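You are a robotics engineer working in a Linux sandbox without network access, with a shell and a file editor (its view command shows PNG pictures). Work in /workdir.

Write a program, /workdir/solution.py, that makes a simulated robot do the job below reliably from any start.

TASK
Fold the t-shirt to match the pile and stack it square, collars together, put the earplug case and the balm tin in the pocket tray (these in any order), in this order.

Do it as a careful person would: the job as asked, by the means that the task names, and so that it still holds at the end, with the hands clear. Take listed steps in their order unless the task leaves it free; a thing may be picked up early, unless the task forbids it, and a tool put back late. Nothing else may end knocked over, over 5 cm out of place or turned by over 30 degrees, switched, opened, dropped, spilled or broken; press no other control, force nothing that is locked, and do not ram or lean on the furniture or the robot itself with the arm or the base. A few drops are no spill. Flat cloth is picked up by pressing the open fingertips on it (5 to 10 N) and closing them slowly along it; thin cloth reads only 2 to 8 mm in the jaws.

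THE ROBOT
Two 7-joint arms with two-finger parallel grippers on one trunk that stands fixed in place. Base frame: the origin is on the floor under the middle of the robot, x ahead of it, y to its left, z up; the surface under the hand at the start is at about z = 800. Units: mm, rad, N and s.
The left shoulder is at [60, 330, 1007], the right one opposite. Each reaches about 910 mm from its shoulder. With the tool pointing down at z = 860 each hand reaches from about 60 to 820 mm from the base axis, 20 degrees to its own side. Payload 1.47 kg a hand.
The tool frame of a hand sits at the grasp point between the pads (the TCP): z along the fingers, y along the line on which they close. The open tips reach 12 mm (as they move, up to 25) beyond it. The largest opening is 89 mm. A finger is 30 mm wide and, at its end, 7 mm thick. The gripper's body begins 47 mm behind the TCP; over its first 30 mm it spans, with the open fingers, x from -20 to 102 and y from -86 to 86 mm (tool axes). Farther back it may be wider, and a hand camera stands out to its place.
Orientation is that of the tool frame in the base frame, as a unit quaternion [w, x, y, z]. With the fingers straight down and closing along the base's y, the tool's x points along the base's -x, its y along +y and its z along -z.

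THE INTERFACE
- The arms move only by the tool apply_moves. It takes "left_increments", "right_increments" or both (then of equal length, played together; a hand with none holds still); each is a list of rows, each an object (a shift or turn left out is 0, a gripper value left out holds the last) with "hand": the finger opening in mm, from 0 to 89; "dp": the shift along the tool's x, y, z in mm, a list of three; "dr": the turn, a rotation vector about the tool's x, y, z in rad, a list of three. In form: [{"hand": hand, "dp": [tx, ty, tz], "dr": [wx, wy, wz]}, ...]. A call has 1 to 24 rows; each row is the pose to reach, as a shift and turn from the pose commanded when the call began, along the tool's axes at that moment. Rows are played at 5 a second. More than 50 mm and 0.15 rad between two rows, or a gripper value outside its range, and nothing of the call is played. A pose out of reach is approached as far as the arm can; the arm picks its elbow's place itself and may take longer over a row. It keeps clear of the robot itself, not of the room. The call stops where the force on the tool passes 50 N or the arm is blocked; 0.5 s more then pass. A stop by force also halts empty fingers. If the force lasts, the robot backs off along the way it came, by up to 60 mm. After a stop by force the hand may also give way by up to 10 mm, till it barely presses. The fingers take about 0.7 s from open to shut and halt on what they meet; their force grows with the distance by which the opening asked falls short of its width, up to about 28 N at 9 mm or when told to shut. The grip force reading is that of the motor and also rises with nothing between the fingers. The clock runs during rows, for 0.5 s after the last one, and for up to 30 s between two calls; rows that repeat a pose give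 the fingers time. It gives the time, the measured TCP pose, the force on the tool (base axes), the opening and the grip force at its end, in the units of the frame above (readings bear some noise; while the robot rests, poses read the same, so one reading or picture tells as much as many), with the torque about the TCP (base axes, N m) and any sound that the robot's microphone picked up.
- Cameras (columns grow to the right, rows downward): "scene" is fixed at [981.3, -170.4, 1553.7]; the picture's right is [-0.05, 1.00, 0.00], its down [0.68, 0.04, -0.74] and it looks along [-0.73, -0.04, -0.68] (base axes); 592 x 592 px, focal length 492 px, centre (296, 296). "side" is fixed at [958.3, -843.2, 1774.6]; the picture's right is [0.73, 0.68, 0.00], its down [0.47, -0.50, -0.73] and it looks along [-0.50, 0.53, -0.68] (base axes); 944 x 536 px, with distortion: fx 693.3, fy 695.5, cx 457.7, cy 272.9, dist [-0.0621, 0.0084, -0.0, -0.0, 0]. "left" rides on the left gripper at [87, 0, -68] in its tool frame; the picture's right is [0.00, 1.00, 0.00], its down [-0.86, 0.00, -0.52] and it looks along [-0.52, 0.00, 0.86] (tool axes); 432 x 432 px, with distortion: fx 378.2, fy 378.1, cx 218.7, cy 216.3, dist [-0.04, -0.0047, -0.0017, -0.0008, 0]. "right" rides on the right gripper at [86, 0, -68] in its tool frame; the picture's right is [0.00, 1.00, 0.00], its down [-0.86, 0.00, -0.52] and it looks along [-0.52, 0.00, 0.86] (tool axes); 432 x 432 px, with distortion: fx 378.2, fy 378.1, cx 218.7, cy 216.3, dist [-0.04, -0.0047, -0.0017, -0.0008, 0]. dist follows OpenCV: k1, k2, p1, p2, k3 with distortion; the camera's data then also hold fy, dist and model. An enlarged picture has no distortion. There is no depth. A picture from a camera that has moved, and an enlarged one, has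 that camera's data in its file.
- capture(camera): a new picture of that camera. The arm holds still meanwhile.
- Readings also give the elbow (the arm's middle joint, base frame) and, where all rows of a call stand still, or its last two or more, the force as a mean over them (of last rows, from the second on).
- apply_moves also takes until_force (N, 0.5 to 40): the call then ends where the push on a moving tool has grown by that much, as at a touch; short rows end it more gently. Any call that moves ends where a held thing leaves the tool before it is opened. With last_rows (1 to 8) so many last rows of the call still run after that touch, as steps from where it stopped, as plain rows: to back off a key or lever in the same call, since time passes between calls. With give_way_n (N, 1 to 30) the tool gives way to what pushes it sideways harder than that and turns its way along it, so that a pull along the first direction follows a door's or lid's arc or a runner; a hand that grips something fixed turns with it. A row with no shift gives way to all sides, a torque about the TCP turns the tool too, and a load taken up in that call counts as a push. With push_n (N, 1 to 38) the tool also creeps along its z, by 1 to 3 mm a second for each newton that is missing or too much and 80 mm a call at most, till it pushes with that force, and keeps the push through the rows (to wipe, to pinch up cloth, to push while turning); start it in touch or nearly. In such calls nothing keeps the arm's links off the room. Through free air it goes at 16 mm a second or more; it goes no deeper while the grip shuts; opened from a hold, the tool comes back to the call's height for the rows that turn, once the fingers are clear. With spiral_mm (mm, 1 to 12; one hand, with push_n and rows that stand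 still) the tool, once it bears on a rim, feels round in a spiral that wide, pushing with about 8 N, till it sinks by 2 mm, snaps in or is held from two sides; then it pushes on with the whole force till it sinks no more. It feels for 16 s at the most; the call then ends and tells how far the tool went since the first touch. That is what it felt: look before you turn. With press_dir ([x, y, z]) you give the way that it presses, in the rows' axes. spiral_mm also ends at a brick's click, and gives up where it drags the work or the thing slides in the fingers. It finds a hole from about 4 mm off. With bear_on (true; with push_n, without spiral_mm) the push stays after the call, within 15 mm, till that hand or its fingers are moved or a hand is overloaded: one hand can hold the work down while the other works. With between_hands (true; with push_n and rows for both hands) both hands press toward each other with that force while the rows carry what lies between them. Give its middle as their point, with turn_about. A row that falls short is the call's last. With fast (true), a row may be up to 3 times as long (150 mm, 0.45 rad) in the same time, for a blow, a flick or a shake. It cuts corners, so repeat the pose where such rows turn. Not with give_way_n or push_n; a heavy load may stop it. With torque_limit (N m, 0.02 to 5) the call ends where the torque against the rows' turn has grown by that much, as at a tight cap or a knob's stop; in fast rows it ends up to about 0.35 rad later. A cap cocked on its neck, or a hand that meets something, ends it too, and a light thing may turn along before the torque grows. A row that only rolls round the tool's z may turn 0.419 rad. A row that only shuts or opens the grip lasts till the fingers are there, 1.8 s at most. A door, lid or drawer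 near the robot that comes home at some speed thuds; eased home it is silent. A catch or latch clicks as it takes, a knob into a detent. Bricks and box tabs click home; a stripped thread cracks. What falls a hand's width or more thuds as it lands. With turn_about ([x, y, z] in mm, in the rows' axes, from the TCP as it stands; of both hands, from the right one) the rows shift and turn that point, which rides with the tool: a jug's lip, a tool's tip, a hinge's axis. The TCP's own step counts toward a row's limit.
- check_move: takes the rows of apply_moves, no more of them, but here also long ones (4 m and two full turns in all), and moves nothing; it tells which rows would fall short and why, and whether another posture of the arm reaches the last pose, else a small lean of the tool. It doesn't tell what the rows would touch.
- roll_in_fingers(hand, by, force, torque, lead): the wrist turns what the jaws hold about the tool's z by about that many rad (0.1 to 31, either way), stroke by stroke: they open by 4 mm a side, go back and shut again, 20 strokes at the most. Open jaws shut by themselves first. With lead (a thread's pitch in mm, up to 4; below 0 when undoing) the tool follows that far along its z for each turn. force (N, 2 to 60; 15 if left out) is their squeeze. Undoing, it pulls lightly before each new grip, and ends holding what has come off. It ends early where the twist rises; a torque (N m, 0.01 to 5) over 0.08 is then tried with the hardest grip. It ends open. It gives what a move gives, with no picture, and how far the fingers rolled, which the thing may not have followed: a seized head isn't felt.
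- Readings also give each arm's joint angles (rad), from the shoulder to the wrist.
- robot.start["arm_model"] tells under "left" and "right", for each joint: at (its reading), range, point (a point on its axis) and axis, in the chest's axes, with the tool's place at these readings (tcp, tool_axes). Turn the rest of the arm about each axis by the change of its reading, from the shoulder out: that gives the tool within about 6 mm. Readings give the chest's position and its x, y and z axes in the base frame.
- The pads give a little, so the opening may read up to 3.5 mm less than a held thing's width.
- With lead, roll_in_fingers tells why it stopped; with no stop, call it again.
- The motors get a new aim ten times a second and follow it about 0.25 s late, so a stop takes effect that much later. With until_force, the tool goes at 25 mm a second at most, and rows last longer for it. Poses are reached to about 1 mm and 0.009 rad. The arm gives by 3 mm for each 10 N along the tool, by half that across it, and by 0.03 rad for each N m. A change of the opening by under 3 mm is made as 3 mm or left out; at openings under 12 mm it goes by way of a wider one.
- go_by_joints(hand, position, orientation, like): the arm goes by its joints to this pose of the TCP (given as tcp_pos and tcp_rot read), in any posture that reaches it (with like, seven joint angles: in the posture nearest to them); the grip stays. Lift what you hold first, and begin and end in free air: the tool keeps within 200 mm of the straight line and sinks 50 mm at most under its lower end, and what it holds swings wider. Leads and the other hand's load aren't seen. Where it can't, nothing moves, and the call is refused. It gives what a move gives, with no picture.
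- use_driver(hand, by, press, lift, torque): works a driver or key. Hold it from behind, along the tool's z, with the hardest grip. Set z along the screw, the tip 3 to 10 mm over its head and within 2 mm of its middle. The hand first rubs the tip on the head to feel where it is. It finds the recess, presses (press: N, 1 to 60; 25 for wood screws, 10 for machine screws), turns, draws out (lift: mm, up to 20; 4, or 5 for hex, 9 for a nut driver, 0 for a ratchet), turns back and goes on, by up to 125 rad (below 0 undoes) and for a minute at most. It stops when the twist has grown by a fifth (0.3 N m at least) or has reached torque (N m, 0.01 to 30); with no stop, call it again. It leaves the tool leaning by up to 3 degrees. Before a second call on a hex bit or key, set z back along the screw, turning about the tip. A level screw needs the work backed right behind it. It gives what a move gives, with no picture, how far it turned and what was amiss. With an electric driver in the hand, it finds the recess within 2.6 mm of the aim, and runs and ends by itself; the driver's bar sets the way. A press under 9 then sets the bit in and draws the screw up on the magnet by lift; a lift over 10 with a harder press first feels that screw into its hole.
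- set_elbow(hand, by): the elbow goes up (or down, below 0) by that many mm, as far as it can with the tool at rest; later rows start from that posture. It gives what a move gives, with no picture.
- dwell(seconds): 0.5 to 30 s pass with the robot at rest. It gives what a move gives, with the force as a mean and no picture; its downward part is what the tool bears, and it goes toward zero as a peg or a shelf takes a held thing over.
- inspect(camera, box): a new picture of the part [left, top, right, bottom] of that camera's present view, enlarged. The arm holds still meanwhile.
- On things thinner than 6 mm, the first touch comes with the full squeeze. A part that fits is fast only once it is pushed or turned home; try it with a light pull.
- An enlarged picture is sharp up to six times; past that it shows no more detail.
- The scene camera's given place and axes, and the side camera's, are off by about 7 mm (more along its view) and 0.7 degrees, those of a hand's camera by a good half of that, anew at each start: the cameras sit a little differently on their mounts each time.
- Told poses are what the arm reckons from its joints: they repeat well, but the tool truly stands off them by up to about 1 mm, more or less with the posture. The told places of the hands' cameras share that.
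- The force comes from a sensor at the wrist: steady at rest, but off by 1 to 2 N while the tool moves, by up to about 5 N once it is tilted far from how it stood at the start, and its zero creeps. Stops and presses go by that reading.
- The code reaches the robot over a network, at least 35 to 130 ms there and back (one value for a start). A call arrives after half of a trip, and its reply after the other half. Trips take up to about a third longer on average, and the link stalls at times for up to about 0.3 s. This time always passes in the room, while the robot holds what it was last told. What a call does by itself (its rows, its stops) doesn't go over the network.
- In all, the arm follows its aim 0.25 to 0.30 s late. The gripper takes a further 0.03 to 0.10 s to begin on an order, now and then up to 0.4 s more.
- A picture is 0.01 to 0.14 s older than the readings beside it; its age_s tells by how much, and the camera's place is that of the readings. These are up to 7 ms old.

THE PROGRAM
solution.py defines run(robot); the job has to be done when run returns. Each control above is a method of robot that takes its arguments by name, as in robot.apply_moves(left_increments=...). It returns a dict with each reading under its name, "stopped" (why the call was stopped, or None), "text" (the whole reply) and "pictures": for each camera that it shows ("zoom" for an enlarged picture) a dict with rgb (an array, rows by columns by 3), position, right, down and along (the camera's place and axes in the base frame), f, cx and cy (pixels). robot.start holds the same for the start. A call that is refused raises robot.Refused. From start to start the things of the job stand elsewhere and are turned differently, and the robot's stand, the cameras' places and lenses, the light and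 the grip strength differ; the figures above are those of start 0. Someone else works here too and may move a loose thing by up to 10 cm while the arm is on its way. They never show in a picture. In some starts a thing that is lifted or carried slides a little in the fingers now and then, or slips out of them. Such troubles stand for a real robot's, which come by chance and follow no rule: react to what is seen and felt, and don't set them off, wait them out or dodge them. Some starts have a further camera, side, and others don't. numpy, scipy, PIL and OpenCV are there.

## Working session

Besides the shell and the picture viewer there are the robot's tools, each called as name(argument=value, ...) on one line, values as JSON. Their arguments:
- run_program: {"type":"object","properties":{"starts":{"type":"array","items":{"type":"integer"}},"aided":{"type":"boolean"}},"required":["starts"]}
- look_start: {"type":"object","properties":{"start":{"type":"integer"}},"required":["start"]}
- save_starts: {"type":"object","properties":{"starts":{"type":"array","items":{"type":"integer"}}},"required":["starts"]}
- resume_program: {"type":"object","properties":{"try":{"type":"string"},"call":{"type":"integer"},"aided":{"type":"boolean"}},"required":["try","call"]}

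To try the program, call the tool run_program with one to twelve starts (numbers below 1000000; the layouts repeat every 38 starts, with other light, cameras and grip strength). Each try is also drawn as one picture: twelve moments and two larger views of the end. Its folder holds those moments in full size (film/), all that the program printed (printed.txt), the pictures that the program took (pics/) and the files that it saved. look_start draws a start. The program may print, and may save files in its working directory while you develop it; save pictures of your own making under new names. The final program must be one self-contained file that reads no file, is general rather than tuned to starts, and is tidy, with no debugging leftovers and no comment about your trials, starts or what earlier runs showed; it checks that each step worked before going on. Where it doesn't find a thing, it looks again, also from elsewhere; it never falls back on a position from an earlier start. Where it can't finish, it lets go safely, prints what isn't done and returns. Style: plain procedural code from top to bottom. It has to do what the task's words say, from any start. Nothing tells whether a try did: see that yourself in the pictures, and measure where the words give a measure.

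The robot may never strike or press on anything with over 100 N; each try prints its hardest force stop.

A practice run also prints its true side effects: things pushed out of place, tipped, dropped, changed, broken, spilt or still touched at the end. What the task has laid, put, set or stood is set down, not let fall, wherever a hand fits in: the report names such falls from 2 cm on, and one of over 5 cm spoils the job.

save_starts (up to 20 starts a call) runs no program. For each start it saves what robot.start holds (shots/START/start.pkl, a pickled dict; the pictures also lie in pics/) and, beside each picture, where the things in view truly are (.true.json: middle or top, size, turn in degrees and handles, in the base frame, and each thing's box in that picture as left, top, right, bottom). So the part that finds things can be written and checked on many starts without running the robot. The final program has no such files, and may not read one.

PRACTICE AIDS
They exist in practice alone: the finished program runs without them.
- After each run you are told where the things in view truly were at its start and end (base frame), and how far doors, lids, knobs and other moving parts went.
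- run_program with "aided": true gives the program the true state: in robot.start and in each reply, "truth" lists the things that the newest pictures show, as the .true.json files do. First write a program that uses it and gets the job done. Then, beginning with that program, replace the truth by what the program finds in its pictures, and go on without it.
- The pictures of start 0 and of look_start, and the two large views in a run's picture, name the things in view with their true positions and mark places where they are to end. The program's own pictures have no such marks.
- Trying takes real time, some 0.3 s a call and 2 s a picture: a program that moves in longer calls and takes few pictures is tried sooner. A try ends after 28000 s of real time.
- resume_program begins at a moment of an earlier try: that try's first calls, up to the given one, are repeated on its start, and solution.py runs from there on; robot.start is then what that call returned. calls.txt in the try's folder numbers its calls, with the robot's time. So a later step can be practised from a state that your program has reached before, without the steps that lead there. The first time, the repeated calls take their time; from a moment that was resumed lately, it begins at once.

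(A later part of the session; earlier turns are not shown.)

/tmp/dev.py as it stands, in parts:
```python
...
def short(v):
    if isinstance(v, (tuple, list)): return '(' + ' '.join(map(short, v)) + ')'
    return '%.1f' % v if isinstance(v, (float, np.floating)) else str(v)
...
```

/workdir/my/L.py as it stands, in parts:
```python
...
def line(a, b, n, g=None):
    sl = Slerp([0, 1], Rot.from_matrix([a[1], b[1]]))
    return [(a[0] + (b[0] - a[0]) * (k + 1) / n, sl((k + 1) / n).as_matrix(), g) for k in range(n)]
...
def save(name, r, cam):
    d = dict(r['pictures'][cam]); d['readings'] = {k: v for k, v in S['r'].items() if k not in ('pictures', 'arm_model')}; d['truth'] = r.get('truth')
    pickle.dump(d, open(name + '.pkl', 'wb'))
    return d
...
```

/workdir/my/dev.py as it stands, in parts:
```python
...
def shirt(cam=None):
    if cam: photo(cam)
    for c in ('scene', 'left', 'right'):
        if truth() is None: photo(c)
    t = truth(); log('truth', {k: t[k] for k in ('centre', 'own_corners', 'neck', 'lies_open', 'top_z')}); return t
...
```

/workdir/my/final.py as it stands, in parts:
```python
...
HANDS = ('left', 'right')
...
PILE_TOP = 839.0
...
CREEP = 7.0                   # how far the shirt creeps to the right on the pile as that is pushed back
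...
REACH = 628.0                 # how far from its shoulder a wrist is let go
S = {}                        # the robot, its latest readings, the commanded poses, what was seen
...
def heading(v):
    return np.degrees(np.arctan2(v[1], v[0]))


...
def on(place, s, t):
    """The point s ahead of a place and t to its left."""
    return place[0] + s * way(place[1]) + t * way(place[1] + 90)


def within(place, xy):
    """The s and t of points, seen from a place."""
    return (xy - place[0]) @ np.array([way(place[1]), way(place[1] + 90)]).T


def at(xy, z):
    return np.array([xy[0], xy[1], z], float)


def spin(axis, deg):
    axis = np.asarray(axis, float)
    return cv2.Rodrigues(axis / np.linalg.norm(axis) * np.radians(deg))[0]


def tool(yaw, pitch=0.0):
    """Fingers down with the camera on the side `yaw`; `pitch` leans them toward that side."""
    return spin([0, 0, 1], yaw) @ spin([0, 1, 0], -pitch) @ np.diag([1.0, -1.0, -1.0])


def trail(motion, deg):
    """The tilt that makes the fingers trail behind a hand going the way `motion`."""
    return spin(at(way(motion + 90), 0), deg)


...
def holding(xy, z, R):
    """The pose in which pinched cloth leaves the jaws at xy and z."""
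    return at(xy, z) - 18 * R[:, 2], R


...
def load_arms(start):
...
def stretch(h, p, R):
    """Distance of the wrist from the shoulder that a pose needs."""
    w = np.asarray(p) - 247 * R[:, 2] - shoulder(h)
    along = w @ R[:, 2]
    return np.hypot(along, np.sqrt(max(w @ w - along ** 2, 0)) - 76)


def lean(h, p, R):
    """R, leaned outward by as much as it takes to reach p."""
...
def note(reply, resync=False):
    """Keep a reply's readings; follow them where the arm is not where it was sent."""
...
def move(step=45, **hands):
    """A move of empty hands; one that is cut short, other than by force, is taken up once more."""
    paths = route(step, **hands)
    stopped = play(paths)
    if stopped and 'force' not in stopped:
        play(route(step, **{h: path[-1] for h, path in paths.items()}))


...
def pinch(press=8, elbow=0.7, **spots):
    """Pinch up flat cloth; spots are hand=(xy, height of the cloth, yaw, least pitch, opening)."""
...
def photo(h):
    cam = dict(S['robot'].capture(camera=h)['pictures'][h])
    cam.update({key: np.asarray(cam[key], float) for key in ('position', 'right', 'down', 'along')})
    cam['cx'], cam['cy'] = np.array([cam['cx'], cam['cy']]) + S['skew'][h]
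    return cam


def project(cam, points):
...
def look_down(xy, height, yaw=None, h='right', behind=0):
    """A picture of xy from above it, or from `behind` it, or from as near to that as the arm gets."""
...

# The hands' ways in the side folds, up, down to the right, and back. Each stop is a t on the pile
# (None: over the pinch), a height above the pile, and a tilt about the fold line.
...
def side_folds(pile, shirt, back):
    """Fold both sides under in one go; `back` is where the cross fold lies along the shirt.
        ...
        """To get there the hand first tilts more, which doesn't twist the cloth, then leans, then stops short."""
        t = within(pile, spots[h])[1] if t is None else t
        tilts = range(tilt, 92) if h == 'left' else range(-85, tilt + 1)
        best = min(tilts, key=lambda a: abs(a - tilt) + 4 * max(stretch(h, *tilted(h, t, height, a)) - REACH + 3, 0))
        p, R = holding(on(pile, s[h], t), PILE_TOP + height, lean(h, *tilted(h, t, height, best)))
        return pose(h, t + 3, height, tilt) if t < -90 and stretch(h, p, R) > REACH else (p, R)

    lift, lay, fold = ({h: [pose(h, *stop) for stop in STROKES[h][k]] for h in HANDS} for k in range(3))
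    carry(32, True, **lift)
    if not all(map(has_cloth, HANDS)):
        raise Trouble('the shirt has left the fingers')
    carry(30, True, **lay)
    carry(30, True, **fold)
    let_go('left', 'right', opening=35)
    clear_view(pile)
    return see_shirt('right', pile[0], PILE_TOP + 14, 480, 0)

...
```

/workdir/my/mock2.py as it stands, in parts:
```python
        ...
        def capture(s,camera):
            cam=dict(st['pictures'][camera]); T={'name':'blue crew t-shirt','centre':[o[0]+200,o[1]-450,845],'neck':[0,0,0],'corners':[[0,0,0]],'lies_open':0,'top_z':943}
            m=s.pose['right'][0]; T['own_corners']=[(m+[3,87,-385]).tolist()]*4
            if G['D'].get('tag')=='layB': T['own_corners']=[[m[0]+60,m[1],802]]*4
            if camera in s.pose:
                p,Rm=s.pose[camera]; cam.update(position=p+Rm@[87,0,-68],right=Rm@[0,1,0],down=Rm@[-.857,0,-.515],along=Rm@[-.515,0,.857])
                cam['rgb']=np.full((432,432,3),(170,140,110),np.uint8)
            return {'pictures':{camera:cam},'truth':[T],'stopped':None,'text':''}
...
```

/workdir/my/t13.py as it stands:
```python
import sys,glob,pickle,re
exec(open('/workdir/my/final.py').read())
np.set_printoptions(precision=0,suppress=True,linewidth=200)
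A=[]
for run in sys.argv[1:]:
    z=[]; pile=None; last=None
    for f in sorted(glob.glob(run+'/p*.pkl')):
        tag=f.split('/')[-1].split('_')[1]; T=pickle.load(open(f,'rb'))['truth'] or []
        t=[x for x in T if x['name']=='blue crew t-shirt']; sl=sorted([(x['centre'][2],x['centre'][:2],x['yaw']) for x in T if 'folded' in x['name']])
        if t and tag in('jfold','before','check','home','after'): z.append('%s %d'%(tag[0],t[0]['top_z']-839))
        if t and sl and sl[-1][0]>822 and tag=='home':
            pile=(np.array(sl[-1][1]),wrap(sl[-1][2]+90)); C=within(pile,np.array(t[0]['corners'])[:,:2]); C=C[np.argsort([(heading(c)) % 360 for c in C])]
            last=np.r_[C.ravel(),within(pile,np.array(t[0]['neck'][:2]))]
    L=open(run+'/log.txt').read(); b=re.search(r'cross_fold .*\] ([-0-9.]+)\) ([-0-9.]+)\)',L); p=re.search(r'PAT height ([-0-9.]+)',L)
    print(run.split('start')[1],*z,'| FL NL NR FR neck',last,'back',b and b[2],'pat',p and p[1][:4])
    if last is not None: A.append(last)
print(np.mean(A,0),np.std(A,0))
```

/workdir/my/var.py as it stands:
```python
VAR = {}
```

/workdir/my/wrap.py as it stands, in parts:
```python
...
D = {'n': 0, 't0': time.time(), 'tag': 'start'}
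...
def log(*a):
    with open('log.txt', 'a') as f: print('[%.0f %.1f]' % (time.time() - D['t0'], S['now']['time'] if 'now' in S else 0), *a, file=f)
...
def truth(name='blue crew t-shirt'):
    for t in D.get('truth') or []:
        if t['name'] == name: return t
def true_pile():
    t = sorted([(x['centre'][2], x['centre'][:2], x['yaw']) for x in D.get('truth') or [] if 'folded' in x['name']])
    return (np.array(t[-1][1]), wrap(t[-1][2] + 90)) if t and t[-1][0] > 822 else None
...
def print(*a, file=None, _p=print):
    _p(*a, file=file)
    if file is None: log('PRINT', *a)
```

View /workdir/my/v.png

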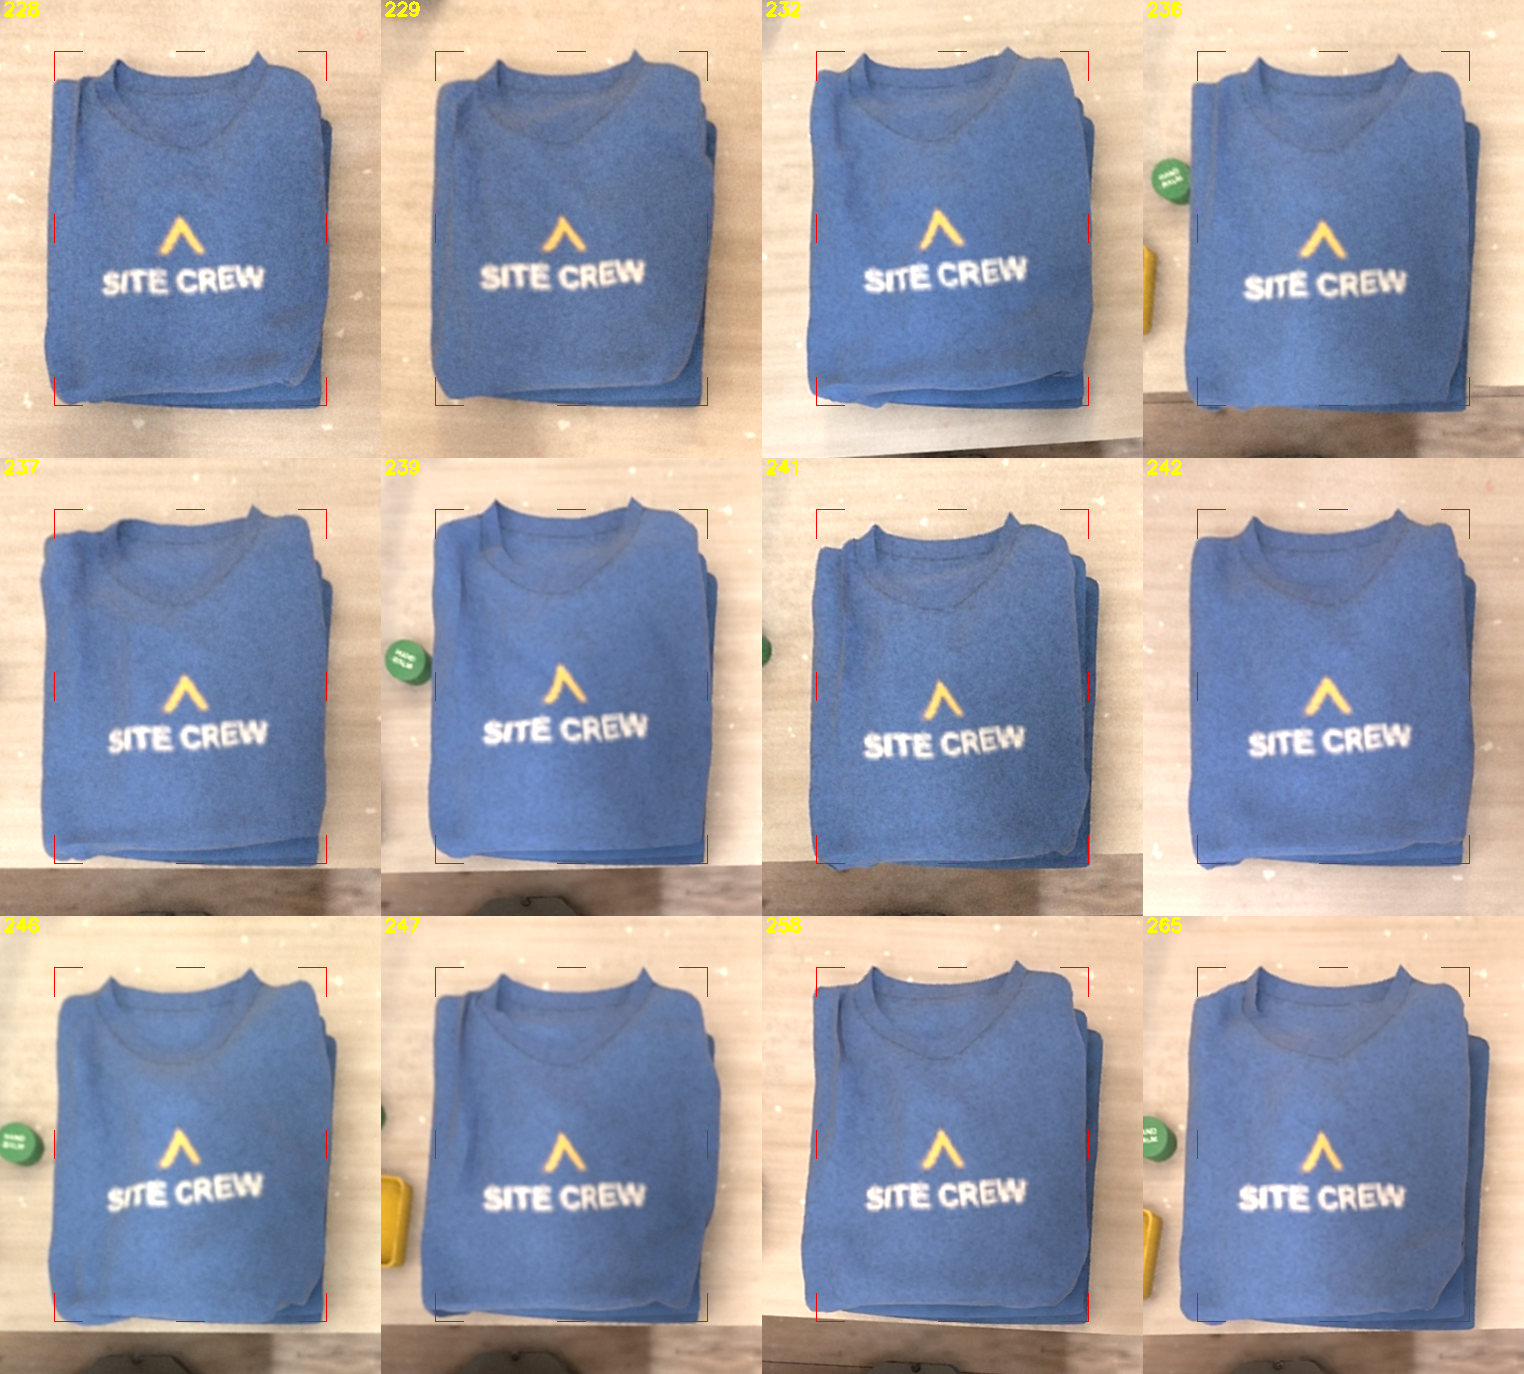

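View /workdir/my/v2.png

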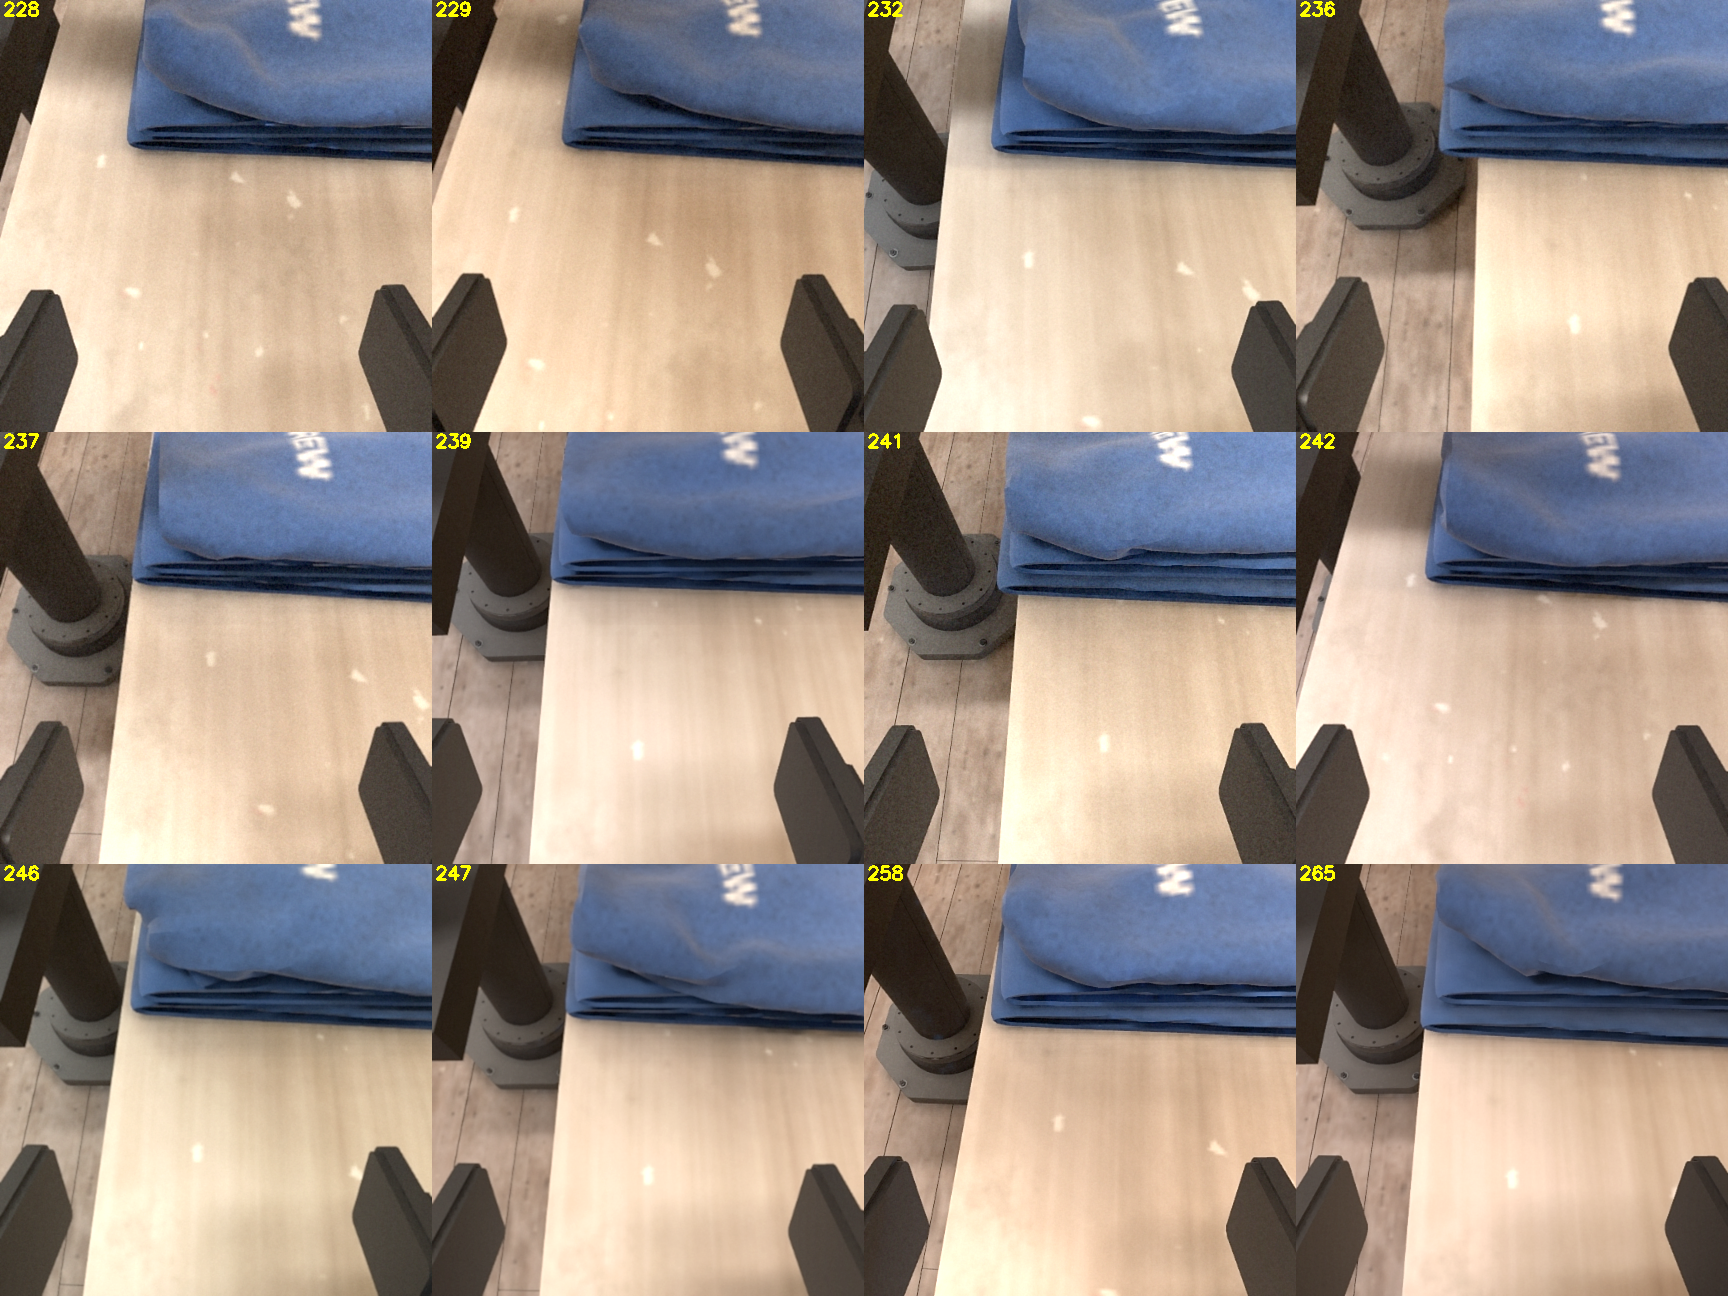

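```bash
cd /workdir; python3 my/t13.py runs/021_* | cut -c1-150; grep -n capture runs/023_start228/calls.txt | sed -n 14,22p | cut -c1-150; sed -n 88,112p runs/023_start228/calls.txt | cut -c1-170; grep -n -A32 '===== jfold' runs/023_start228/log.txt | cut -c1-170; grep RESULT runs/023_start228/log.txt
```

```text
152 j 43 h 42 h 41 h 41 c 41 | FL NL NR FR neck [ 156.  117. -198.  123. -180. -135.  166. -133.  151.  -29.] back -197.4 pat None
154 j 43 h 42 h 42 h 42 c 42 | FL NL NR FR neck [ 154.  115. -190.  135. -156. -162.  147. -141.  162.  -15.] back -176.6 pat None
155 j 52 h 50 h 50 h 50 c 50 | FL NL NR FR neck [ 146.  132. -180.  125. -175. -153.  148. -142.  162.  -12.] back -167.9 pat None
158 j 63 h 62 h 62 h 62 c 62 | FL NL NR FR neck [ 138.  121. -175.  126. -198. -119.  138. -144.  161.  -26.] back -171.9 pat None
160 j 60 h 59 h 59 h 59 c 59 | FL NL NR FR neck [ 133.  133. -183.  107. -174. -147.  136. -150.  163.  -16.] back -172.7 pat None
161 j 38 h 38 h 38 h 38 c 38 | FL NL NR FR neck [ 143.  127. -191.  112. -178. -139.  156. -140.  166.  -16.] back -169.1 pat None
163 j 52 h 52 h 52 h 52 c 52 | FL NL NR FR neck [ 153.  122. -172.  129. -168. -134.  150. -147.  173.  -27.] back -159.9 pat None
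164 j 51 h 51 h 51 h 51 c 51 | FL NL NR FR neck [ 147.  122. -180.  123. -204. -117.  150. -129.  167.  -18.] back -165.5 pat None
166 j 49 h 48 h 48 h 48 c 48 | FL NL NR FR neck [ 148.  118. -181.  122. -188. -130.  157. -122.  164.  -27.] back -176.0 pat None
176 j 54 h 54 h 53 h 53 c 53 | FL NL NR FR neck [ 149.  127. -191.  119. -196. -131.  139. -146.  168.  -18.] back -175.5 pat None
179 j 47 h 47 h 47 c 47 | FL NL NR FR neck [ 152.  131. -191.  128. -188. -127.  156. -159.  175.  -12.] back -184.6 pat None
182 j 53 h 53 h 53 h 53 c 53 | FL NL NR FR neck [ 139.  121. -197.  129. -189. -131.  155. -131.  167.  -19.] back -192.8 pat None
[ 146.  124. -186.  123. -183. -135.  150. -140.  165.  -19.] [ 7.  6.  8.  7. 13. 13.  9. 10.  6.  6.]
54:54 106.7 s capture
67:67 136.5 s capture
81:81 168.3 s capture
96:96 205.7 s capture
101:101 217.3 s capture
105:105 222.4 s capture
114:114 240.3 s capture
122:122 257.4 s capture
126:126 265.3 s capture
88 185.6 s apply_moves
89 187.2 s apply_moves
90 192.8 s apply_moves
91 197.3 s apply_moves
92 199.2 s apply_moves
93 202.7 s apply_moves
94 204.5 s go_by_joints
95 205.6 s apply_moves
96 205.7 s capture
97 209.7 s apply_moves
98 213.4 s apply_moves
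99 214.8 s apply_moves
100 217.3 s apply_moves
101 217.3 s capture
102 218.7 s apply_moves
103 220.7 s apply_moves
104 222.3 s go_by_joints
105 222.4 s capture
106 223.9 s apply_moves
107 226.3 s go_by_joints
108 228.0 s apply_moves
109 230.3 s apply_moves
110 231.7 s apply_moves
111 234.7 s apply_moves
112 236.2 s apply_moves
86:[2063 168.2] ===== jfold
87-[2066 170.8]     l[ 399.  160. 1081.] F[0. 0. 0.] g88.9 r[ 609. -357. 1080.] F[ 0.  0. -0.] g88.9 
88-[2070 173.8]     l[ 374.  -98. 1080.] F[0. 0. 0.] g88.9 r[ 609. -357. 1080.] F[1. 0. 0.] g88.9 
89-[2073 176.3]     l[ 372. -237.  888.] F[ 0. -0.  0.] g66.0 r[ 629. -257.  882.] F[0. 0. 0.] g80.1 
90-[2085 177.3]     l[ 371. -238.  867.] F[0. 0. 1.] g66.0 r[ 629. -257.  861.] F[ 0. -0.  2.] g80.1 
91-[2104 178.1]     l[ 371. -238.  865.] F[0. 1. 3.] g66.0 r[ 629. -257.  860.] F[-1. -0.  5.] g80.3 
92-[2160 180.1]     l[ 371. -239.  870.] F[1. 1. 7.] g4.4 r[ 629. -256.  870.] F[-0.  0.  8.] g12.7 
93-[2291 185.6]     l[ 386. -194. 1383.] F[-0.  1.  1.] g3.6 r[ 644. -216. 1366.] F[ 1. -4. -2.] g6.8 
94-[2314 187.2]     l[ 384. -194. 1389.] F[-0.  1.  0.] g3.6 r[ 644. -217. 1370.] F[ 1. -4. -2.] g6.8 
95-[2421 192.8]     l[ 398. -469. 1133.] F[-1.  1.  1.] g3.6 r[ 653. -486. 1131.] F[-0. -2. -0.] g6.8 
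96-[2523 197.3]     l[ 385. -178.  880.] F[-0.  1.  1.] g3.6 r[ 644. -190.  882.] F[ 0. -0.  1.] g6.5 
97-[2554 199.2]     l[ 373. -139.  959.] F[-1.  1.  1.] g34.3 r[ 644. -185.  974.] F[ 0.  0. -0.] g34.3 
98-[2562 202.7]     l[ 400.  160. 1080.] F[-0.  0.  0.] g88.9 r[ 597. -405. 1150.] F[0. 0. 0.] g34.3 
99-[2565 204.5]     l[ 400.  160. 1080.] F[0. 0. 0.] g88.9 r[ 504. -349. 1230.] F[ 0. -1.  1.] g34.3 
100-[2567 205.6]     l[ 400.  160. 1080.] F[0. 1. 0.] g88.9 r[ 459. -308. 1177.] F[ 1. -0.  2.] g88.9 
101-[2569 205.6] RESULT side_folds ([ 542. -307.] 5.2) true pile ([ 532. -313.] 2.0)
102-[2569 205.6] STATE jfold top_z 898.0 corners [ 155. -127.] [153. 139.] [-174.  132.] [-158. -116.] neck [168.  -3.] lower slab [ 6. -7.] -3.0
103-[2569 205.6] ===== pat
104-[2574 209.7]     l[ 400.  160. 1080.] F[0. 0. 0.] g88.9 r[ 414. -429.  921.] F[0. 0. 0.] g88.9 
105-[2624 213.4]     l[ 400.  160. 1080.] F[0. 0. 0.] g88.9 r[ 417. -429.  859.] F[0. 0. 3.] g89.7 stopped in row 12 (right hand): the force on the tool changed by as muc
106-[2644 214.8]     l[ 400.  160. 1080.] F[0. 0. 0.] g88.9 r[ 414. -428.  999.] F[0. 0. 0.] g88.9 
107-[2644 214.8] RESULT pat None true pile ([ 532. -313.] 2.0)
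108-[2651 217.3]     l[ 400.  160. 1080.] F[0. 0. 0.] g88.9 r[ 427. -613.  948.] F[ 1. -3.  0.] g88.9 
109-[2654 218.7]     l[ 400.  160. 1080.] F[0. 0. 0.] g88.9 r[ 426. -563. 1049.] F[ 1. -3. -1.] g88.9 
110-[2654 218.7] ===== check
111-[2657 220.7]     l[ 400.  160. 1080.] F[-0.  0.  0.] g88.9 r[ 356. -459. 1268.] F[ 1. -3.  1.] g88.9 
112-[2659 222.3]     l[ 400.  160. 1080.] F[0. 0. 0.] g88.9 r[ 352. -459. 1269.] F[ 0. -2.  1.] g88.9 
113-[2661 222.3] RESULT is_square True true pile None
114-[2661 222.3] ===== home
115-[2663 223.9]     l[ 380.  300. 1120.] F[0. 0. 1.] g88.9 r[ 352. -459. 1270.] F[ 1. -2.  2.] g88.9 
116-[2666 226.3]     l[ 380.  300. 1120.] F[0. 0. 0.] g88.9 r[ 530. -134.  987.] F[0. 1. 0.] g88.9 
117-[2668 228.0]     l[ 380.  300. 1120.] F[0. 0. 0.] g88.9 r[ 531. -134.  860.] F[-0.  1.  0.] g88.9 
118-[2671 230.3]     l[ 380.  300. 1120.] F[0. 0. 0.] g88.9 r[ 531. -136.  818.] F[0. 0. 0.] g88.9 
[80 40.7] RESULT survey ([ 511. -737.] 7.5) true pile ([ 510. -737.] 6.0)
[297 55.0] RESULT fetch ([ 525. -368.] 3.7) true pile ([ 524. -368.] 3.0)
[555 68.1] RESULT take_heap None true pile ([ 524. -368.] 3.0)
[727 80.5] RESULT place_pile ([ 533. -315.] 2.6) true pile ([ 532. -313.] 2.0)
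[886 95.2] RESULT first_cuff None true pile ([ 532. -313.] 2.0)
[1324 113.2] RESULT second_cuff None true pile ([ 532. -313.] 2.0)
[1665 131.1] RESULT lay_by_cuffs ([ 608. -392.] 2.6) true pile ([ 532. -313.] 2.0)
[1673 136.4] RESULT measure_flat ([ 435. -170.] [ 467. -621.]) true pile None
[2063 168.2] RESULT cross_fold (([ 519. -388.] 1.5) -165.4) true pile None
[2569 205.6] RESULT side_folds ([ 542. -307.] 5.2) true pile ([ 532. -313.] 2.0)
[2644 214.8] RESULT pat None true pile ([ 532. -313.] 2.0)
[2661 222.3] RESULT is_square True true pile None
[2878 259.4] RESULT push_home None true pile ([ 524. -737.] 3.0)
[2916 282.9] RESULT put_away None true pile ([ 524. -737.] 3.0)
[2946 300.0] RESULT put_away None true pile ([ 524. -737.] 3.0)
```

```bash
cd /workdir; cat > my/exp.py <<'E'

# ================================================================ experiment harness
import re
def setup(robot, src):
    S.update(robot=robot, skew={h: np.zeros(2) for h in HANDS})
    k = int(src.split('start')[1])
    note(robot.start, True)
    load_arms(pickle.load(open('/workdir/shots/%d/start.pkl' % (k % 38), 'rb')))
    L = open('/workdir/runs/%s/log.txt' % src).read()
    def place(name):
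        m = re.search(r'RESULT %s \(+\[([^\]]*)\] ([-0-9.]+)\)( [-0-9.]+)?' % name, L)
        return (np.array(m[1].split(), float), float(m[2])), float(m[3] or 0)
    import glob
    first = pickle.load(open(sorted(glob.glob('/workdir/runs/%s/p*_right.pkl' % src))[0], 'rb')); last = pickle.load(open(sorted(glob.glob('/workdir/runs/%s/p*_right.pkl' % src))[-1], 'rb'))
    S['skew']['right'] = np.array([last['cx'] - first['cx'], last['cy'] - first['cy']])
    pile = place('place_pile')[0]; shirt, back = place('cross_fold')
    D['tp'] = re.search(r'RESULT place_pile .*true pile \(\[([^\]]*)\] ([-0-9.]+)\)', L); D['tp'] = (np.array(D['tp'][1].split(), float), float(D['tp'][2]))
    return (on(pile, 0, CREEP), pile[1]), shirt, back
def state(tag):
    t = truth()
    if t:
        pile = true_pile() or D['tp']
        C = within(pile, np.array(t['corners'])[:, :2]); C = C[np.argsort([heading(c) % 360 for c in C])]
        print(tag, 'top', t['top_z'] - 839, 'mean', t['centre'][2] - 839, 'FL NL NR FR', C.ravel(), 'neck', within(pile, np.array(t['neck'][:2])),
              'own', *[np.r_[within(pile, np.array(c[:2])), c[2] - 839] for c in t['own_corners']])
def snap(tag, xy, z, size=330, cams=('scene', 'side')):
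    from PIL import Image
    st = pickle.load(open('/workdir/runs/%s/../../shots/%d/start.pkl' % (SRC, int(SRC.split('start')[1]) % 38), 'rb'))
    for c in cams:
        try:
            cam = S['robot'].capture(camera=c)['pictures'][c]
        except Exception: continue
        cam = dict(cam); cam.update({key: np.asarray(cam[key], float) for key in ('position', 'right', 'down', 'along')})
        p = at(xy, z); u = project(cam, p); r = size * cam['f'] / ((p - cam['position']) @ cam['along']); H, W = cam['rgb'].shape[:2]
        box = [int(max(u[0] - r, 0)), int(max(u[1] - r, 0)), int(min(u[0] + r, W - 1)), int(min(u[1] + r, H - 1))]
        r = S['robot'].inspect(camera=c, box=box); D['truth'] = r.get('truth'); D['n'] += 1
        Image.fromarray(r['pictures']['zoom']['rgb']).save('z%02d_%s_%s.png' % (D['n'], tag, c))
    state(tag)
def views(pile, tag):
    D['tag'] = tag + 'low'
    move(right=(at(on(pile, -60, -330), 1010), tool(pile[1] + 90, 75), 89)); photo('right'); state(tag)
    move(right=(at(on(pile, -120, -250), 1080), tool(pile[1] + 60, 40)))
    D['tag'] = tag + 'top'; look_down(on(pile, -25, -20), 580, pile[1] + 37, behind=200)
def run(robot):
    try: experiment(*setup(robot, SRC))
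    except Exception:
        import traceback; print(traceback.format_exc())
    raise SystemExit
E
cat > my/x.py <<'E'
SRC = '023_start228'
def experiment(pile, shirt, back):
    global carry
    _c = carry; n = [0]
    def carry(*a, **k):
        _c(*a, **k)
        if len(a) == 2 and a[1] is True:
            n[0] += 1
            if n[0] < 3: snap(['', 'lift', 'lay'][n[0]], on(pile, 0, [0, 60, -100][n[0]]), [0, 1100, 960][n[0]], [0, 330, 260][n[0]])
    side_folds(pile, shirt, back); state('fold'); views(pile, 'a')
E
cat my/final.py my/wrap.py my/var.py my/exp.py my/x.py > solution.py
```

```text
(no output)
```

resume_program(try="023_start228", call=81, aided=true)

```text
start 228: the program ran to its end; ended at 218 s after 29 calls; force stops 0; side effects: crew pile was pushed out of place; picture: runs/024_start228/film.png
truly, at the start (base frame, mm): blue crew t-shirt middle [480.0, -499.0, 845.0], its own corners (two of the hem, then the upper outer ends) [[373.0, -510.0, 808.0], [492.0, -492.0, 801.0], [379.0, -567.0, 801.0], [406.0, -442.0, 801.0]], the middle of its top edge [609.0, -528.0, 803.0], 11% lying open; earplug case middle [461.0, 128.0, 810.0], turned -61.0 degrees; pocket tray top [355.0, 95.0, 804.0], turned -97.0 degrees; balm tin middle [456.0, 17.0, 810.0], turned -90.0 degrees; pocket tray middle [355.0, 95.0, 812.0], turned -97.0 degrees; drill driver chuck middle [737.0, -40.0, 1007.0], turned to -0.0 degrees (shut 0.0, open 360.0)
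truly, at the end (base frame, mm): blue crew t-shirt middle [520.0, -313.0, 853.0], its own corners (two of the hem, then the upper outer ends) [[648.0, -283.0, 850.0], [669.0, -356.0, 841.0], [577.0, -266.0, 840.0], [562.0, -329.0, 860.0]], the middle of its top edge [701.0, -305.0, 841.0], 28% lying open; earplug case middle [461.0, 128.0, 810.0], turned -61.0 degrees; pocket tray top [355.0, 95.0, 804.0], turned -97.0 degrees; balm tin middle [456.0, 17.0, 810.0], turned -90.0 degrees; pocket tray middle [355.0, 95.0, 812.0], turned -97.0 degrees; drill driver chuck middle [737.0, -40.0, 1007.0], turned to -0.0 degrees (shut 0.0, open 360.0)
truly, parts that move: drill driver chuck turns from 0 (shut) to 360 (open) degrees: -0 at the start, -0 to -0 on the way, -0 at the end; glue gun trigger slides from 0 (shut) to 12 (open) mm: -0 at the start, -0 to -0 on the way, -0 at the end; glue gun switch turns from -8 (shut) to 8 (open) degrees: -8 at the start, -8 to -8 on the way, -8 at the end; fluted dowel slides from 0 (shut) to 25 (open) mm: 0 at the start, 0 to 0 on the way, 0 at the end; drill driver battery release button slides from 0 (shut) to 4 (open) mm: -0 at the start, -0 to -0 on the way, -0 at the end; drill driver direction switch slides from 0 (shut) to 8 (open) mm: 0 at the start, 0 to 0 on the way, 0 at the end; arbor press ram slides from 0 (shut) to 40 (open) mm: -0 at the start, -0 to -0 on the way, -0 at the end
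lift top 553.0 mean 372.0 FL NL NR FR [ 171.  105.  180.  146. -166.  143. -136.   41.] neck [167. 132.] own [119. 149. 440.] [148. 145. 199.] [46. 80. 62.] [ 37. 168. 368.]
lay top 300.0 mean 138.0 FL NL NR FR [  47.   44.  -96.  -22. -172. -190.  168. -195.] neck [ 166. -177.] own [ 116. -138.  168.] [134. -50.   2.] [47. 44.  6.] [  29. -136.  100.]
fold top 51.0 mean 14.0 FL NL NR FR [ 151.  142. -174.  126. -152. -134.  161. -125.] neck [169.   2.] own [117.  26.  11.] [135. -48.   2.] [47. 45.  1.] [ 29. -17.  21.]
a top 51.0 mean 14.0 FL NL NR FR [ 151.  142. -174.  126. -152. -134.  161. -125.] neck [169.   2.] own [117.  26.  11.] [135. -48.   2.] [47. 45.  1.] [ 29. -17.  21.]
```

```bash
cd /workdir; ls runs | tail -2; ls runs/024*
```

```text
023_start265
024_start228
calls.txt
film
film.png
log.txt
p05_jfold_right.pkl
p06_alow_right.pkl
p07_atop_right.pkl
pics
printed.txt
solution.py
z01_lift_scene.png
z02_lift_side.png
z03_lay_scene.png
z04_lay_side.png
```

```bash
cd /workdir; python3 - <<'E'
import glob,pickle,numpy as np,cv2
from PIL import Image
r='runs/024_start228'
ims=[np.array(Image.open(f).convert('RGB')) for f in sorted(glob.glob(r+'/z*.png'))]+[pickle.load(open(f,'rb'))['rgb'] for f in sorted(glob.glob(r+'/p0[67]*.pkl'))]
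ims=[cv2.resize(np.clip(255*(im/max(np.percentile(im,97),1))**0.7,0,255).astype(np.uint8),(560,560),interpolation=cv2.INTER_CUBIC) for im in ims]
Image.fromarray(np.vstack([np.hstack(ims[:3]),np.hstack(ims[3:6])])).save('my/v.png')
E
tail -30 runs/024_start228/log.txt | cut -c1-130
```

```text
[1223 168.3]     l[ 400.  161. 1081.] F[0. 0. 0.] g88.9 r[ 459. -314. 1317.] F[ 0. -0.  2.] g88.9 
[1223 168.3] ===== jfold
[1226 170.1]     l[ 400.  160. 1081.] F[0. 0. 0.] g88.9 r[ 610. -357. 1080.] F[ 0. -0. -0.] g88.9 
[1230 173.0]     l[ 374.  -98. 1080.] F[ 0.  0. -0.] g88.9 r[ 609. -357. 1080.] F[0. 0. 0.] g88.9 
[1235 175.6]     l[ 372. -238.  888.] F[ 0. -0.  0.] g66.0 r[ 630. -258.  883.] F[0. 0. 0.] g80.1 
[1243 176.5]     l[ 372. -238.  866.] F[0. 0. 1.] g66.0 r[ 631. -257.  861.] F[-0.  0.  2.] g80.1 
[1257 177.3]     l[ 372. -239.  866.] F[0. 0. 4.] g66.0 r[ 630. -258.  860.] F[-1. -0.  5.] g80.3 
[1306 179.6]     l[ 371. -240.  871.] F[1. 0. 6.] g5.2 r[ 630. -258.  869.] F[-0.  0.  8.] g7.5 
[1405 185.1]     l[ 385. -193. 1383.] F[-0.  1.  0.] g4.7 r[ 643. -216. 1366.] F[ 1. -4. -2.] g7.3 
[1431 186.6]     l[ 384. -193. 1389.] F[-0.  1.  0.] g4.7 r[ 643. -216. 1371.] F[ 1. -4. -2.] g7.3 
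[1451 186.6] PRINT lift top 553.0 mean 372.0 FL NL NR FR [ 171.  105.  180.  146. -166.  143. -136.   41.] neck [167. 132.] own [1
[1526 192.2]     l[ 398. -468. 1134.] F[-1.  1.  1.] g4.7 r[ 652. -486. 1132.] F[ 0. -2.  0.] g7.3 
[1539 192.2] PRINT lay top 300.0 mean 138.0 FL NL NR FR [  47.   44.  -96.  -22. -172. -190.  168. -195.] neck [ 166. -177.] own [
[1622 198.4]     l[ 384. -179.  879.] F[-0.  1.  1.] g4.7 r[ 645. -191.  882.] F[ 0. -0.  1.] g6.8 
[1641 201.0]     l[ 374. -140.  959.] F[-0.  1.  1.] g34.8 r[ 645. -186.  974.] F[0. 0. 0.] g34.8 
[1647 204.6]     l[ 400.  161. 1080.] F[0. 0. 0.] g88.9 r[ 596. -406. 1149.] F[0. 0. 0.] g34.8 
[1651 206.3]     l[ 400.  160. 1079.] F[0. 0. 0.] g88.9 r[ 505. -349. 1229.] F[ 0. -0.  2.] g34.8 
[1654 207.8]     l[ 400.  161. 1080.] F[0. 0. 0.] g88.9 r[ 458. -308. 1177.] F[ 0. -0.  2.] g88.9 
[1656 207.8] RESULT side_folds ([ 542. -309.] 4.6) true pile ([ 532. -313.] 2.0)
[1656 207.8] STATE jfold top_z 890.0 corners [ 161. -125.] [151. 142.] [-174.  126.] [-152. -134.] neck [169.   2.] lower slab [ 6
[1656 207.8] PRINT fold top 51.0 mean 14.0 FL NL NR FR [ 151.  142. -174.  126. -152. -134.  161. -125.] neck [169.   2.] own [117
[1662 211.8]     l[ 400.  161. 1080.] F[0. 1. 0.] g88.9 r[ 487. -640. 1010.] F[ 1. -4. -0.] g88.9 
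[1664 211.8] PRINT a top 51.0 mean 14.0 FL NL NR FR [ 151.  142. -174.  126. -152. -134.  161. -125.] neck [169.   2.] own [117.  
[1668 214.4]     l[ 400.  161. 1080.] F[0. 0. 0.] g88.9 r[ 423. -564. 1081.] F[ 0. -2.  0.] g88.9 
[1671 216.2]     l[ 400.  160. 1079.] F[0. 1. 0.] g88.9 r[ 351. -459. 1271.] F[ 1. -2.  1.] g88.9 
[1675 218.3]     l[ 400.  161. 1079.] F[0. 1. 0.] g88.9 r[ 351. -460. 1270.] F[ 1. -3.  1.] g88.9 
```

View /workdir/my/v.png

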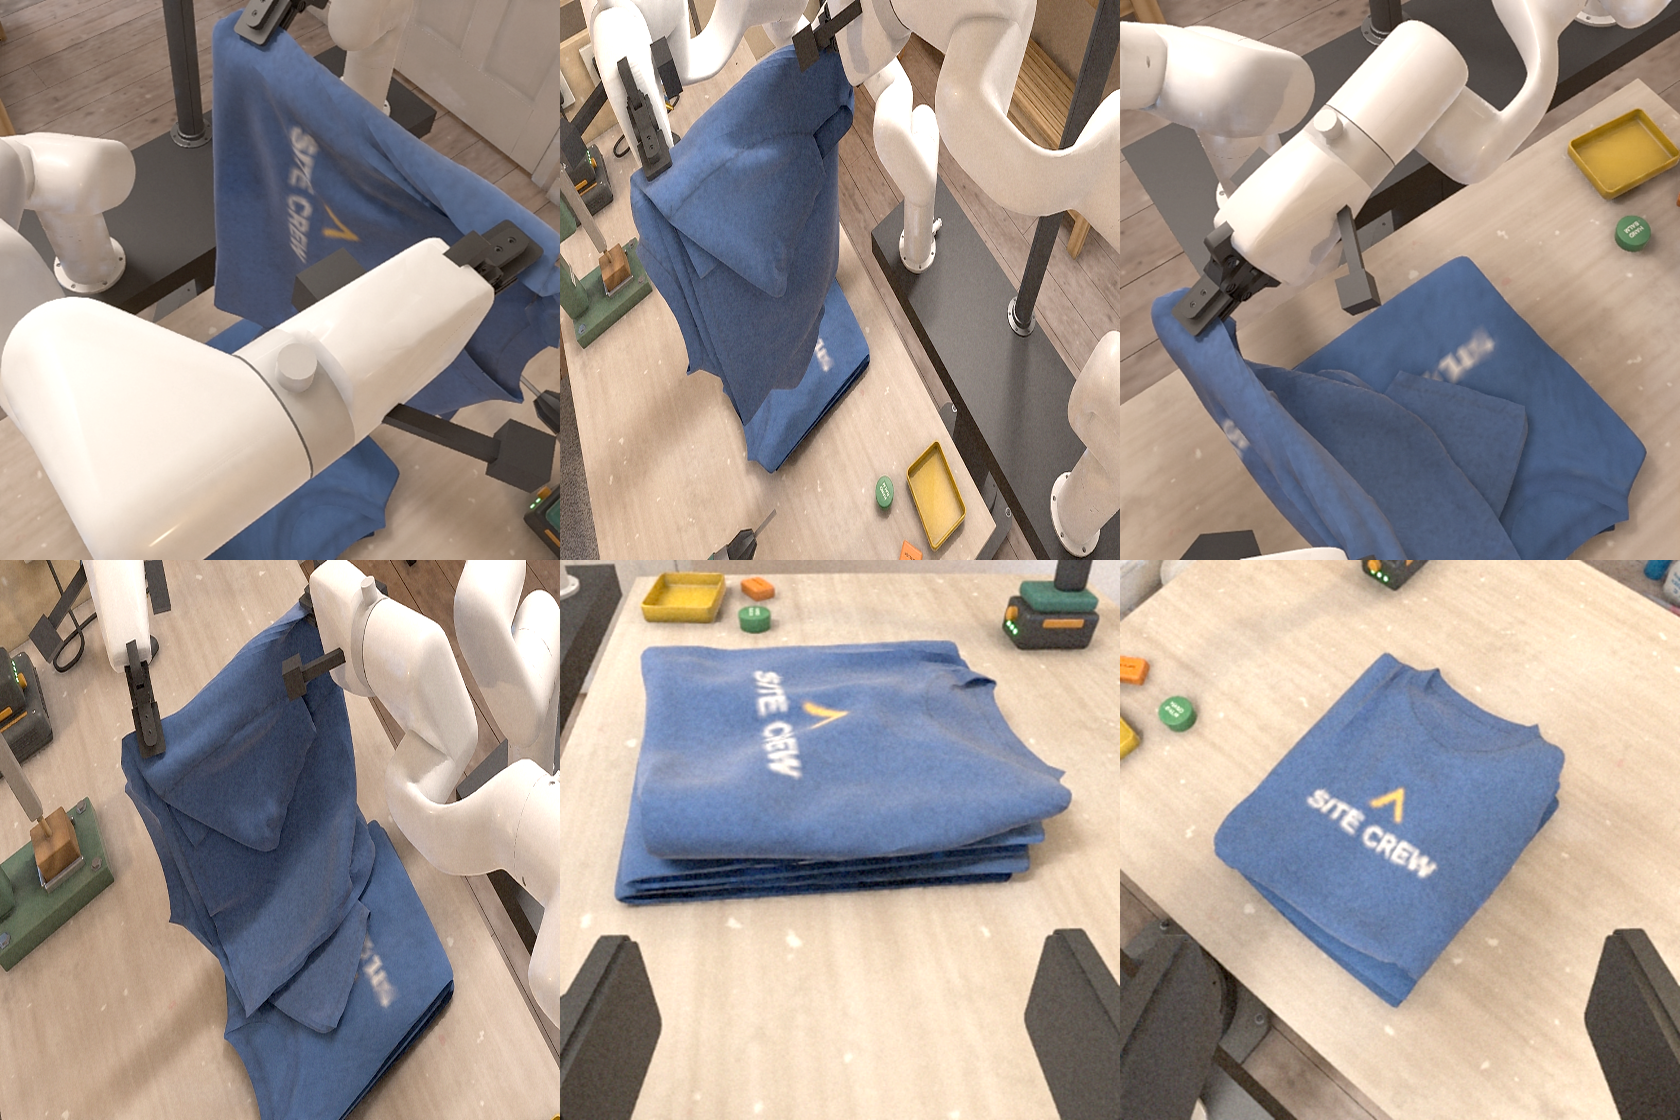

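```bash
cd /workdir; python3 - <<'E'
src=open('my/final.py').read()
a=src.index("# The hands' ways in the side folds")
b=src.index("    carry(32, True, **lift)")
new='''# The hands' way in the side folds: up, down to the right, and back. At each stop the left and the right hand
# have a t on the pile (None: over the pinch), a height above the pile, and a tilt about the fold line.
STROKES = ([((None, 70, 25), (None, 70, 0)), ((None, 304, 55), (None, 296, -20)),
            ((160, 434, 55), (105, 426, -40)), ((160, 539, 55), (105, 531, -40))],
           [((55, 434, 55), (0, 426, -40)), ((-40, 339, 55), (-95, 331, -40)), ((-135, 287, 55), (-172, 279, -40))],
           [((-95, 259, 55), (-119, 251, -40)), ((-20, 168, 44), (-32, 168, -20)),
            ((71, 72, 40), (56, 72, 0)), ((126, 25, 35), (111, 25, 4))])


def side_folds(pile, shirt, back):
    """Fold both sides under in one go; `back` is where the cross fold lies along the shirt.

    Both layers are pinched at the two ends of the left fold line and lifted till the shirt hangs free.
    Going down to the right, the hands lay its right side on the pile. Coming back, they lay the middle
    over that, and the left side, which hangs under the fingers, is tucked in.
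    """
    near, far = back + 24, min(444 + 2 * back, back + 279)
    spots = {'left': on(shirt, near, 154), 'right': on(shirt, far, 128)}
    pinch(9, 0.9, left=(spots['left'], PILE_TOP + 5, shirt[1], 8, 66),
          right=(spots['right'], PILE_TOP + 5, shirt[1], 0, 80))
    upright = {h: spin([0, 0, 1], pile[1] - shirt[1]) @ S[h][1] for h in HANDS}
    apart, end = np.linalg.norm(spots['left'] - spots['right']) + 1, far - back / 2 - 79

    def tilted(h, s, t, height, tilt):
        return holding(on(pile, s, t), PILE_TOP + height, trail(pile[1] + 90, tilt) @ upright[h])

    def pose(h, s, t, height, tilt):
        """To get there the hand first tilts more, which doesn't twist the cloth, then leans, then stops short."""
        def cost(more):
            return abs(more - tilt) + 4 * max(stretch(h, *tilted(h, s, t, height, more)) - REACH + 3, 0)
        best = min(range(tilt, 92) if h == 'left' else range(-85, tilt + 1), key=cost)
        p, R = holding(on(pile, s, t), PILE_TOP + height, lean(h, *tilted(h, s, t, height, best)))
        return pose(h, s, t + 3, height, tilt) if t < -90 and stretch(h, p, R) > REACH else (p, R)

    def hands(stops):
        poses = {h: [] for h in HANDS}
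        for stop in stops:
            left, right = ((within(pile, spots[h])[1] if t is None else t, *rest) for h, (t, *rest) in zip(HANDS, stop))
            poses['left'].append(pose('left', end - np.sqrt(apart ** 2 - (left[0] - right[0]) ** 2), *left))
            poses['right'].append(pose('right', end, *right))
        return poses
    lift, lay, fold = map(hands, STROKES)
'''
open('my/final.py','w').write(src[:a]+new+src[b:])
E
cat my/final.py my/wrap.py my/var.py > /tmp/dev.py; python3 my/mock2.py /tmp/dev.py 0 8 27 2>&1 | cut -c1-200
cat > my/show.py <<'E'
import glob,pickle,numpy as np,cv2,sys
from PIL import Image
rows=[]
for r in sys.argv[1:]:
    ims=[np.array(Image.open(f).convert('RGB')) for f in sorted(glob.glob(r+'/z*.png'))]+[pickle.load(open(f,'rb'))['rgb'] for f in sorted(glob.glob(r+'/p*low*.pkl')+glob.glob(r+'/p*top*.pkl'))]
    rows+=[cv2.resize(np.clip(255*(im/max(np.percentile(im,97),1))**0.7,0,255).astype(np.uint8),(440,440),interpolation=cv2.INTER_AREA) for im in ims]
while len(rows)%4: rows.append(rows[0]*0)
Image.fromarray(np.vstack([np.hstack(rows[i:i+4]) for i in range(0,len(rows),4)])).save('/workdir/my/v.png')
E
cat > my/x.py <<'E'
SRC = '023_start228'
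def experiment(pile, shirt, back):
    global carry
    _c = carry; n = [0]
    def carry(*a, **k):
        _c(*a, **k)
        if len(a) == 2 and a[1] is True:
            n[0] += 1
            if n[0] == 1: D['truth'] = S['robot'].capture(camera='scene').get('truth'); state('lift')
            if n[0] == 2: snap('lay', on(pile, -40, -80), 900, 220)
    side_folds(pile, shirt, back); state('fold'); views(pile, 'a')
E
cat my/final.py my/wrap.py my/var.py my/exp.py my/x.py > solution.py
```

```text
All done.
0 (737, -40) t=270 ['[4 213.6] PRINT shove [ 11. 210.] -0', '[5 228.8] PRINT shove [0. 0.] -0', '[5 269.8] PRINT All done.'] 
   ('jfold', 'err left') 10 at [ 377. -136.  993.]  
All done.
8 (837, -190) t=271 ['[4 212.4] PRINT shove [-36. 247.] -0', '[5 228.0] PRINT shove [ 0. -0.] 3', '[5 271.4] PRINT All done.']  
All done.
27 (687, 10) t=269 ['[4 213.4] PRINT shove [ 27. 199.] 0', '[5 228.6] PRINT shove [0. 0.] -0', '[5 269.0] PRINT All done.'] 
   ('jfold', 'arms') 34 j7-fore2 at [ 349. -228.  920.] [ 589. -217.  914.] q [-0.5, 0.4, 0.8, 1.8, -0.3, 1.1, 0.3] 
   ('home', 'drill right') 34 at [578. -99. 817.]  
```

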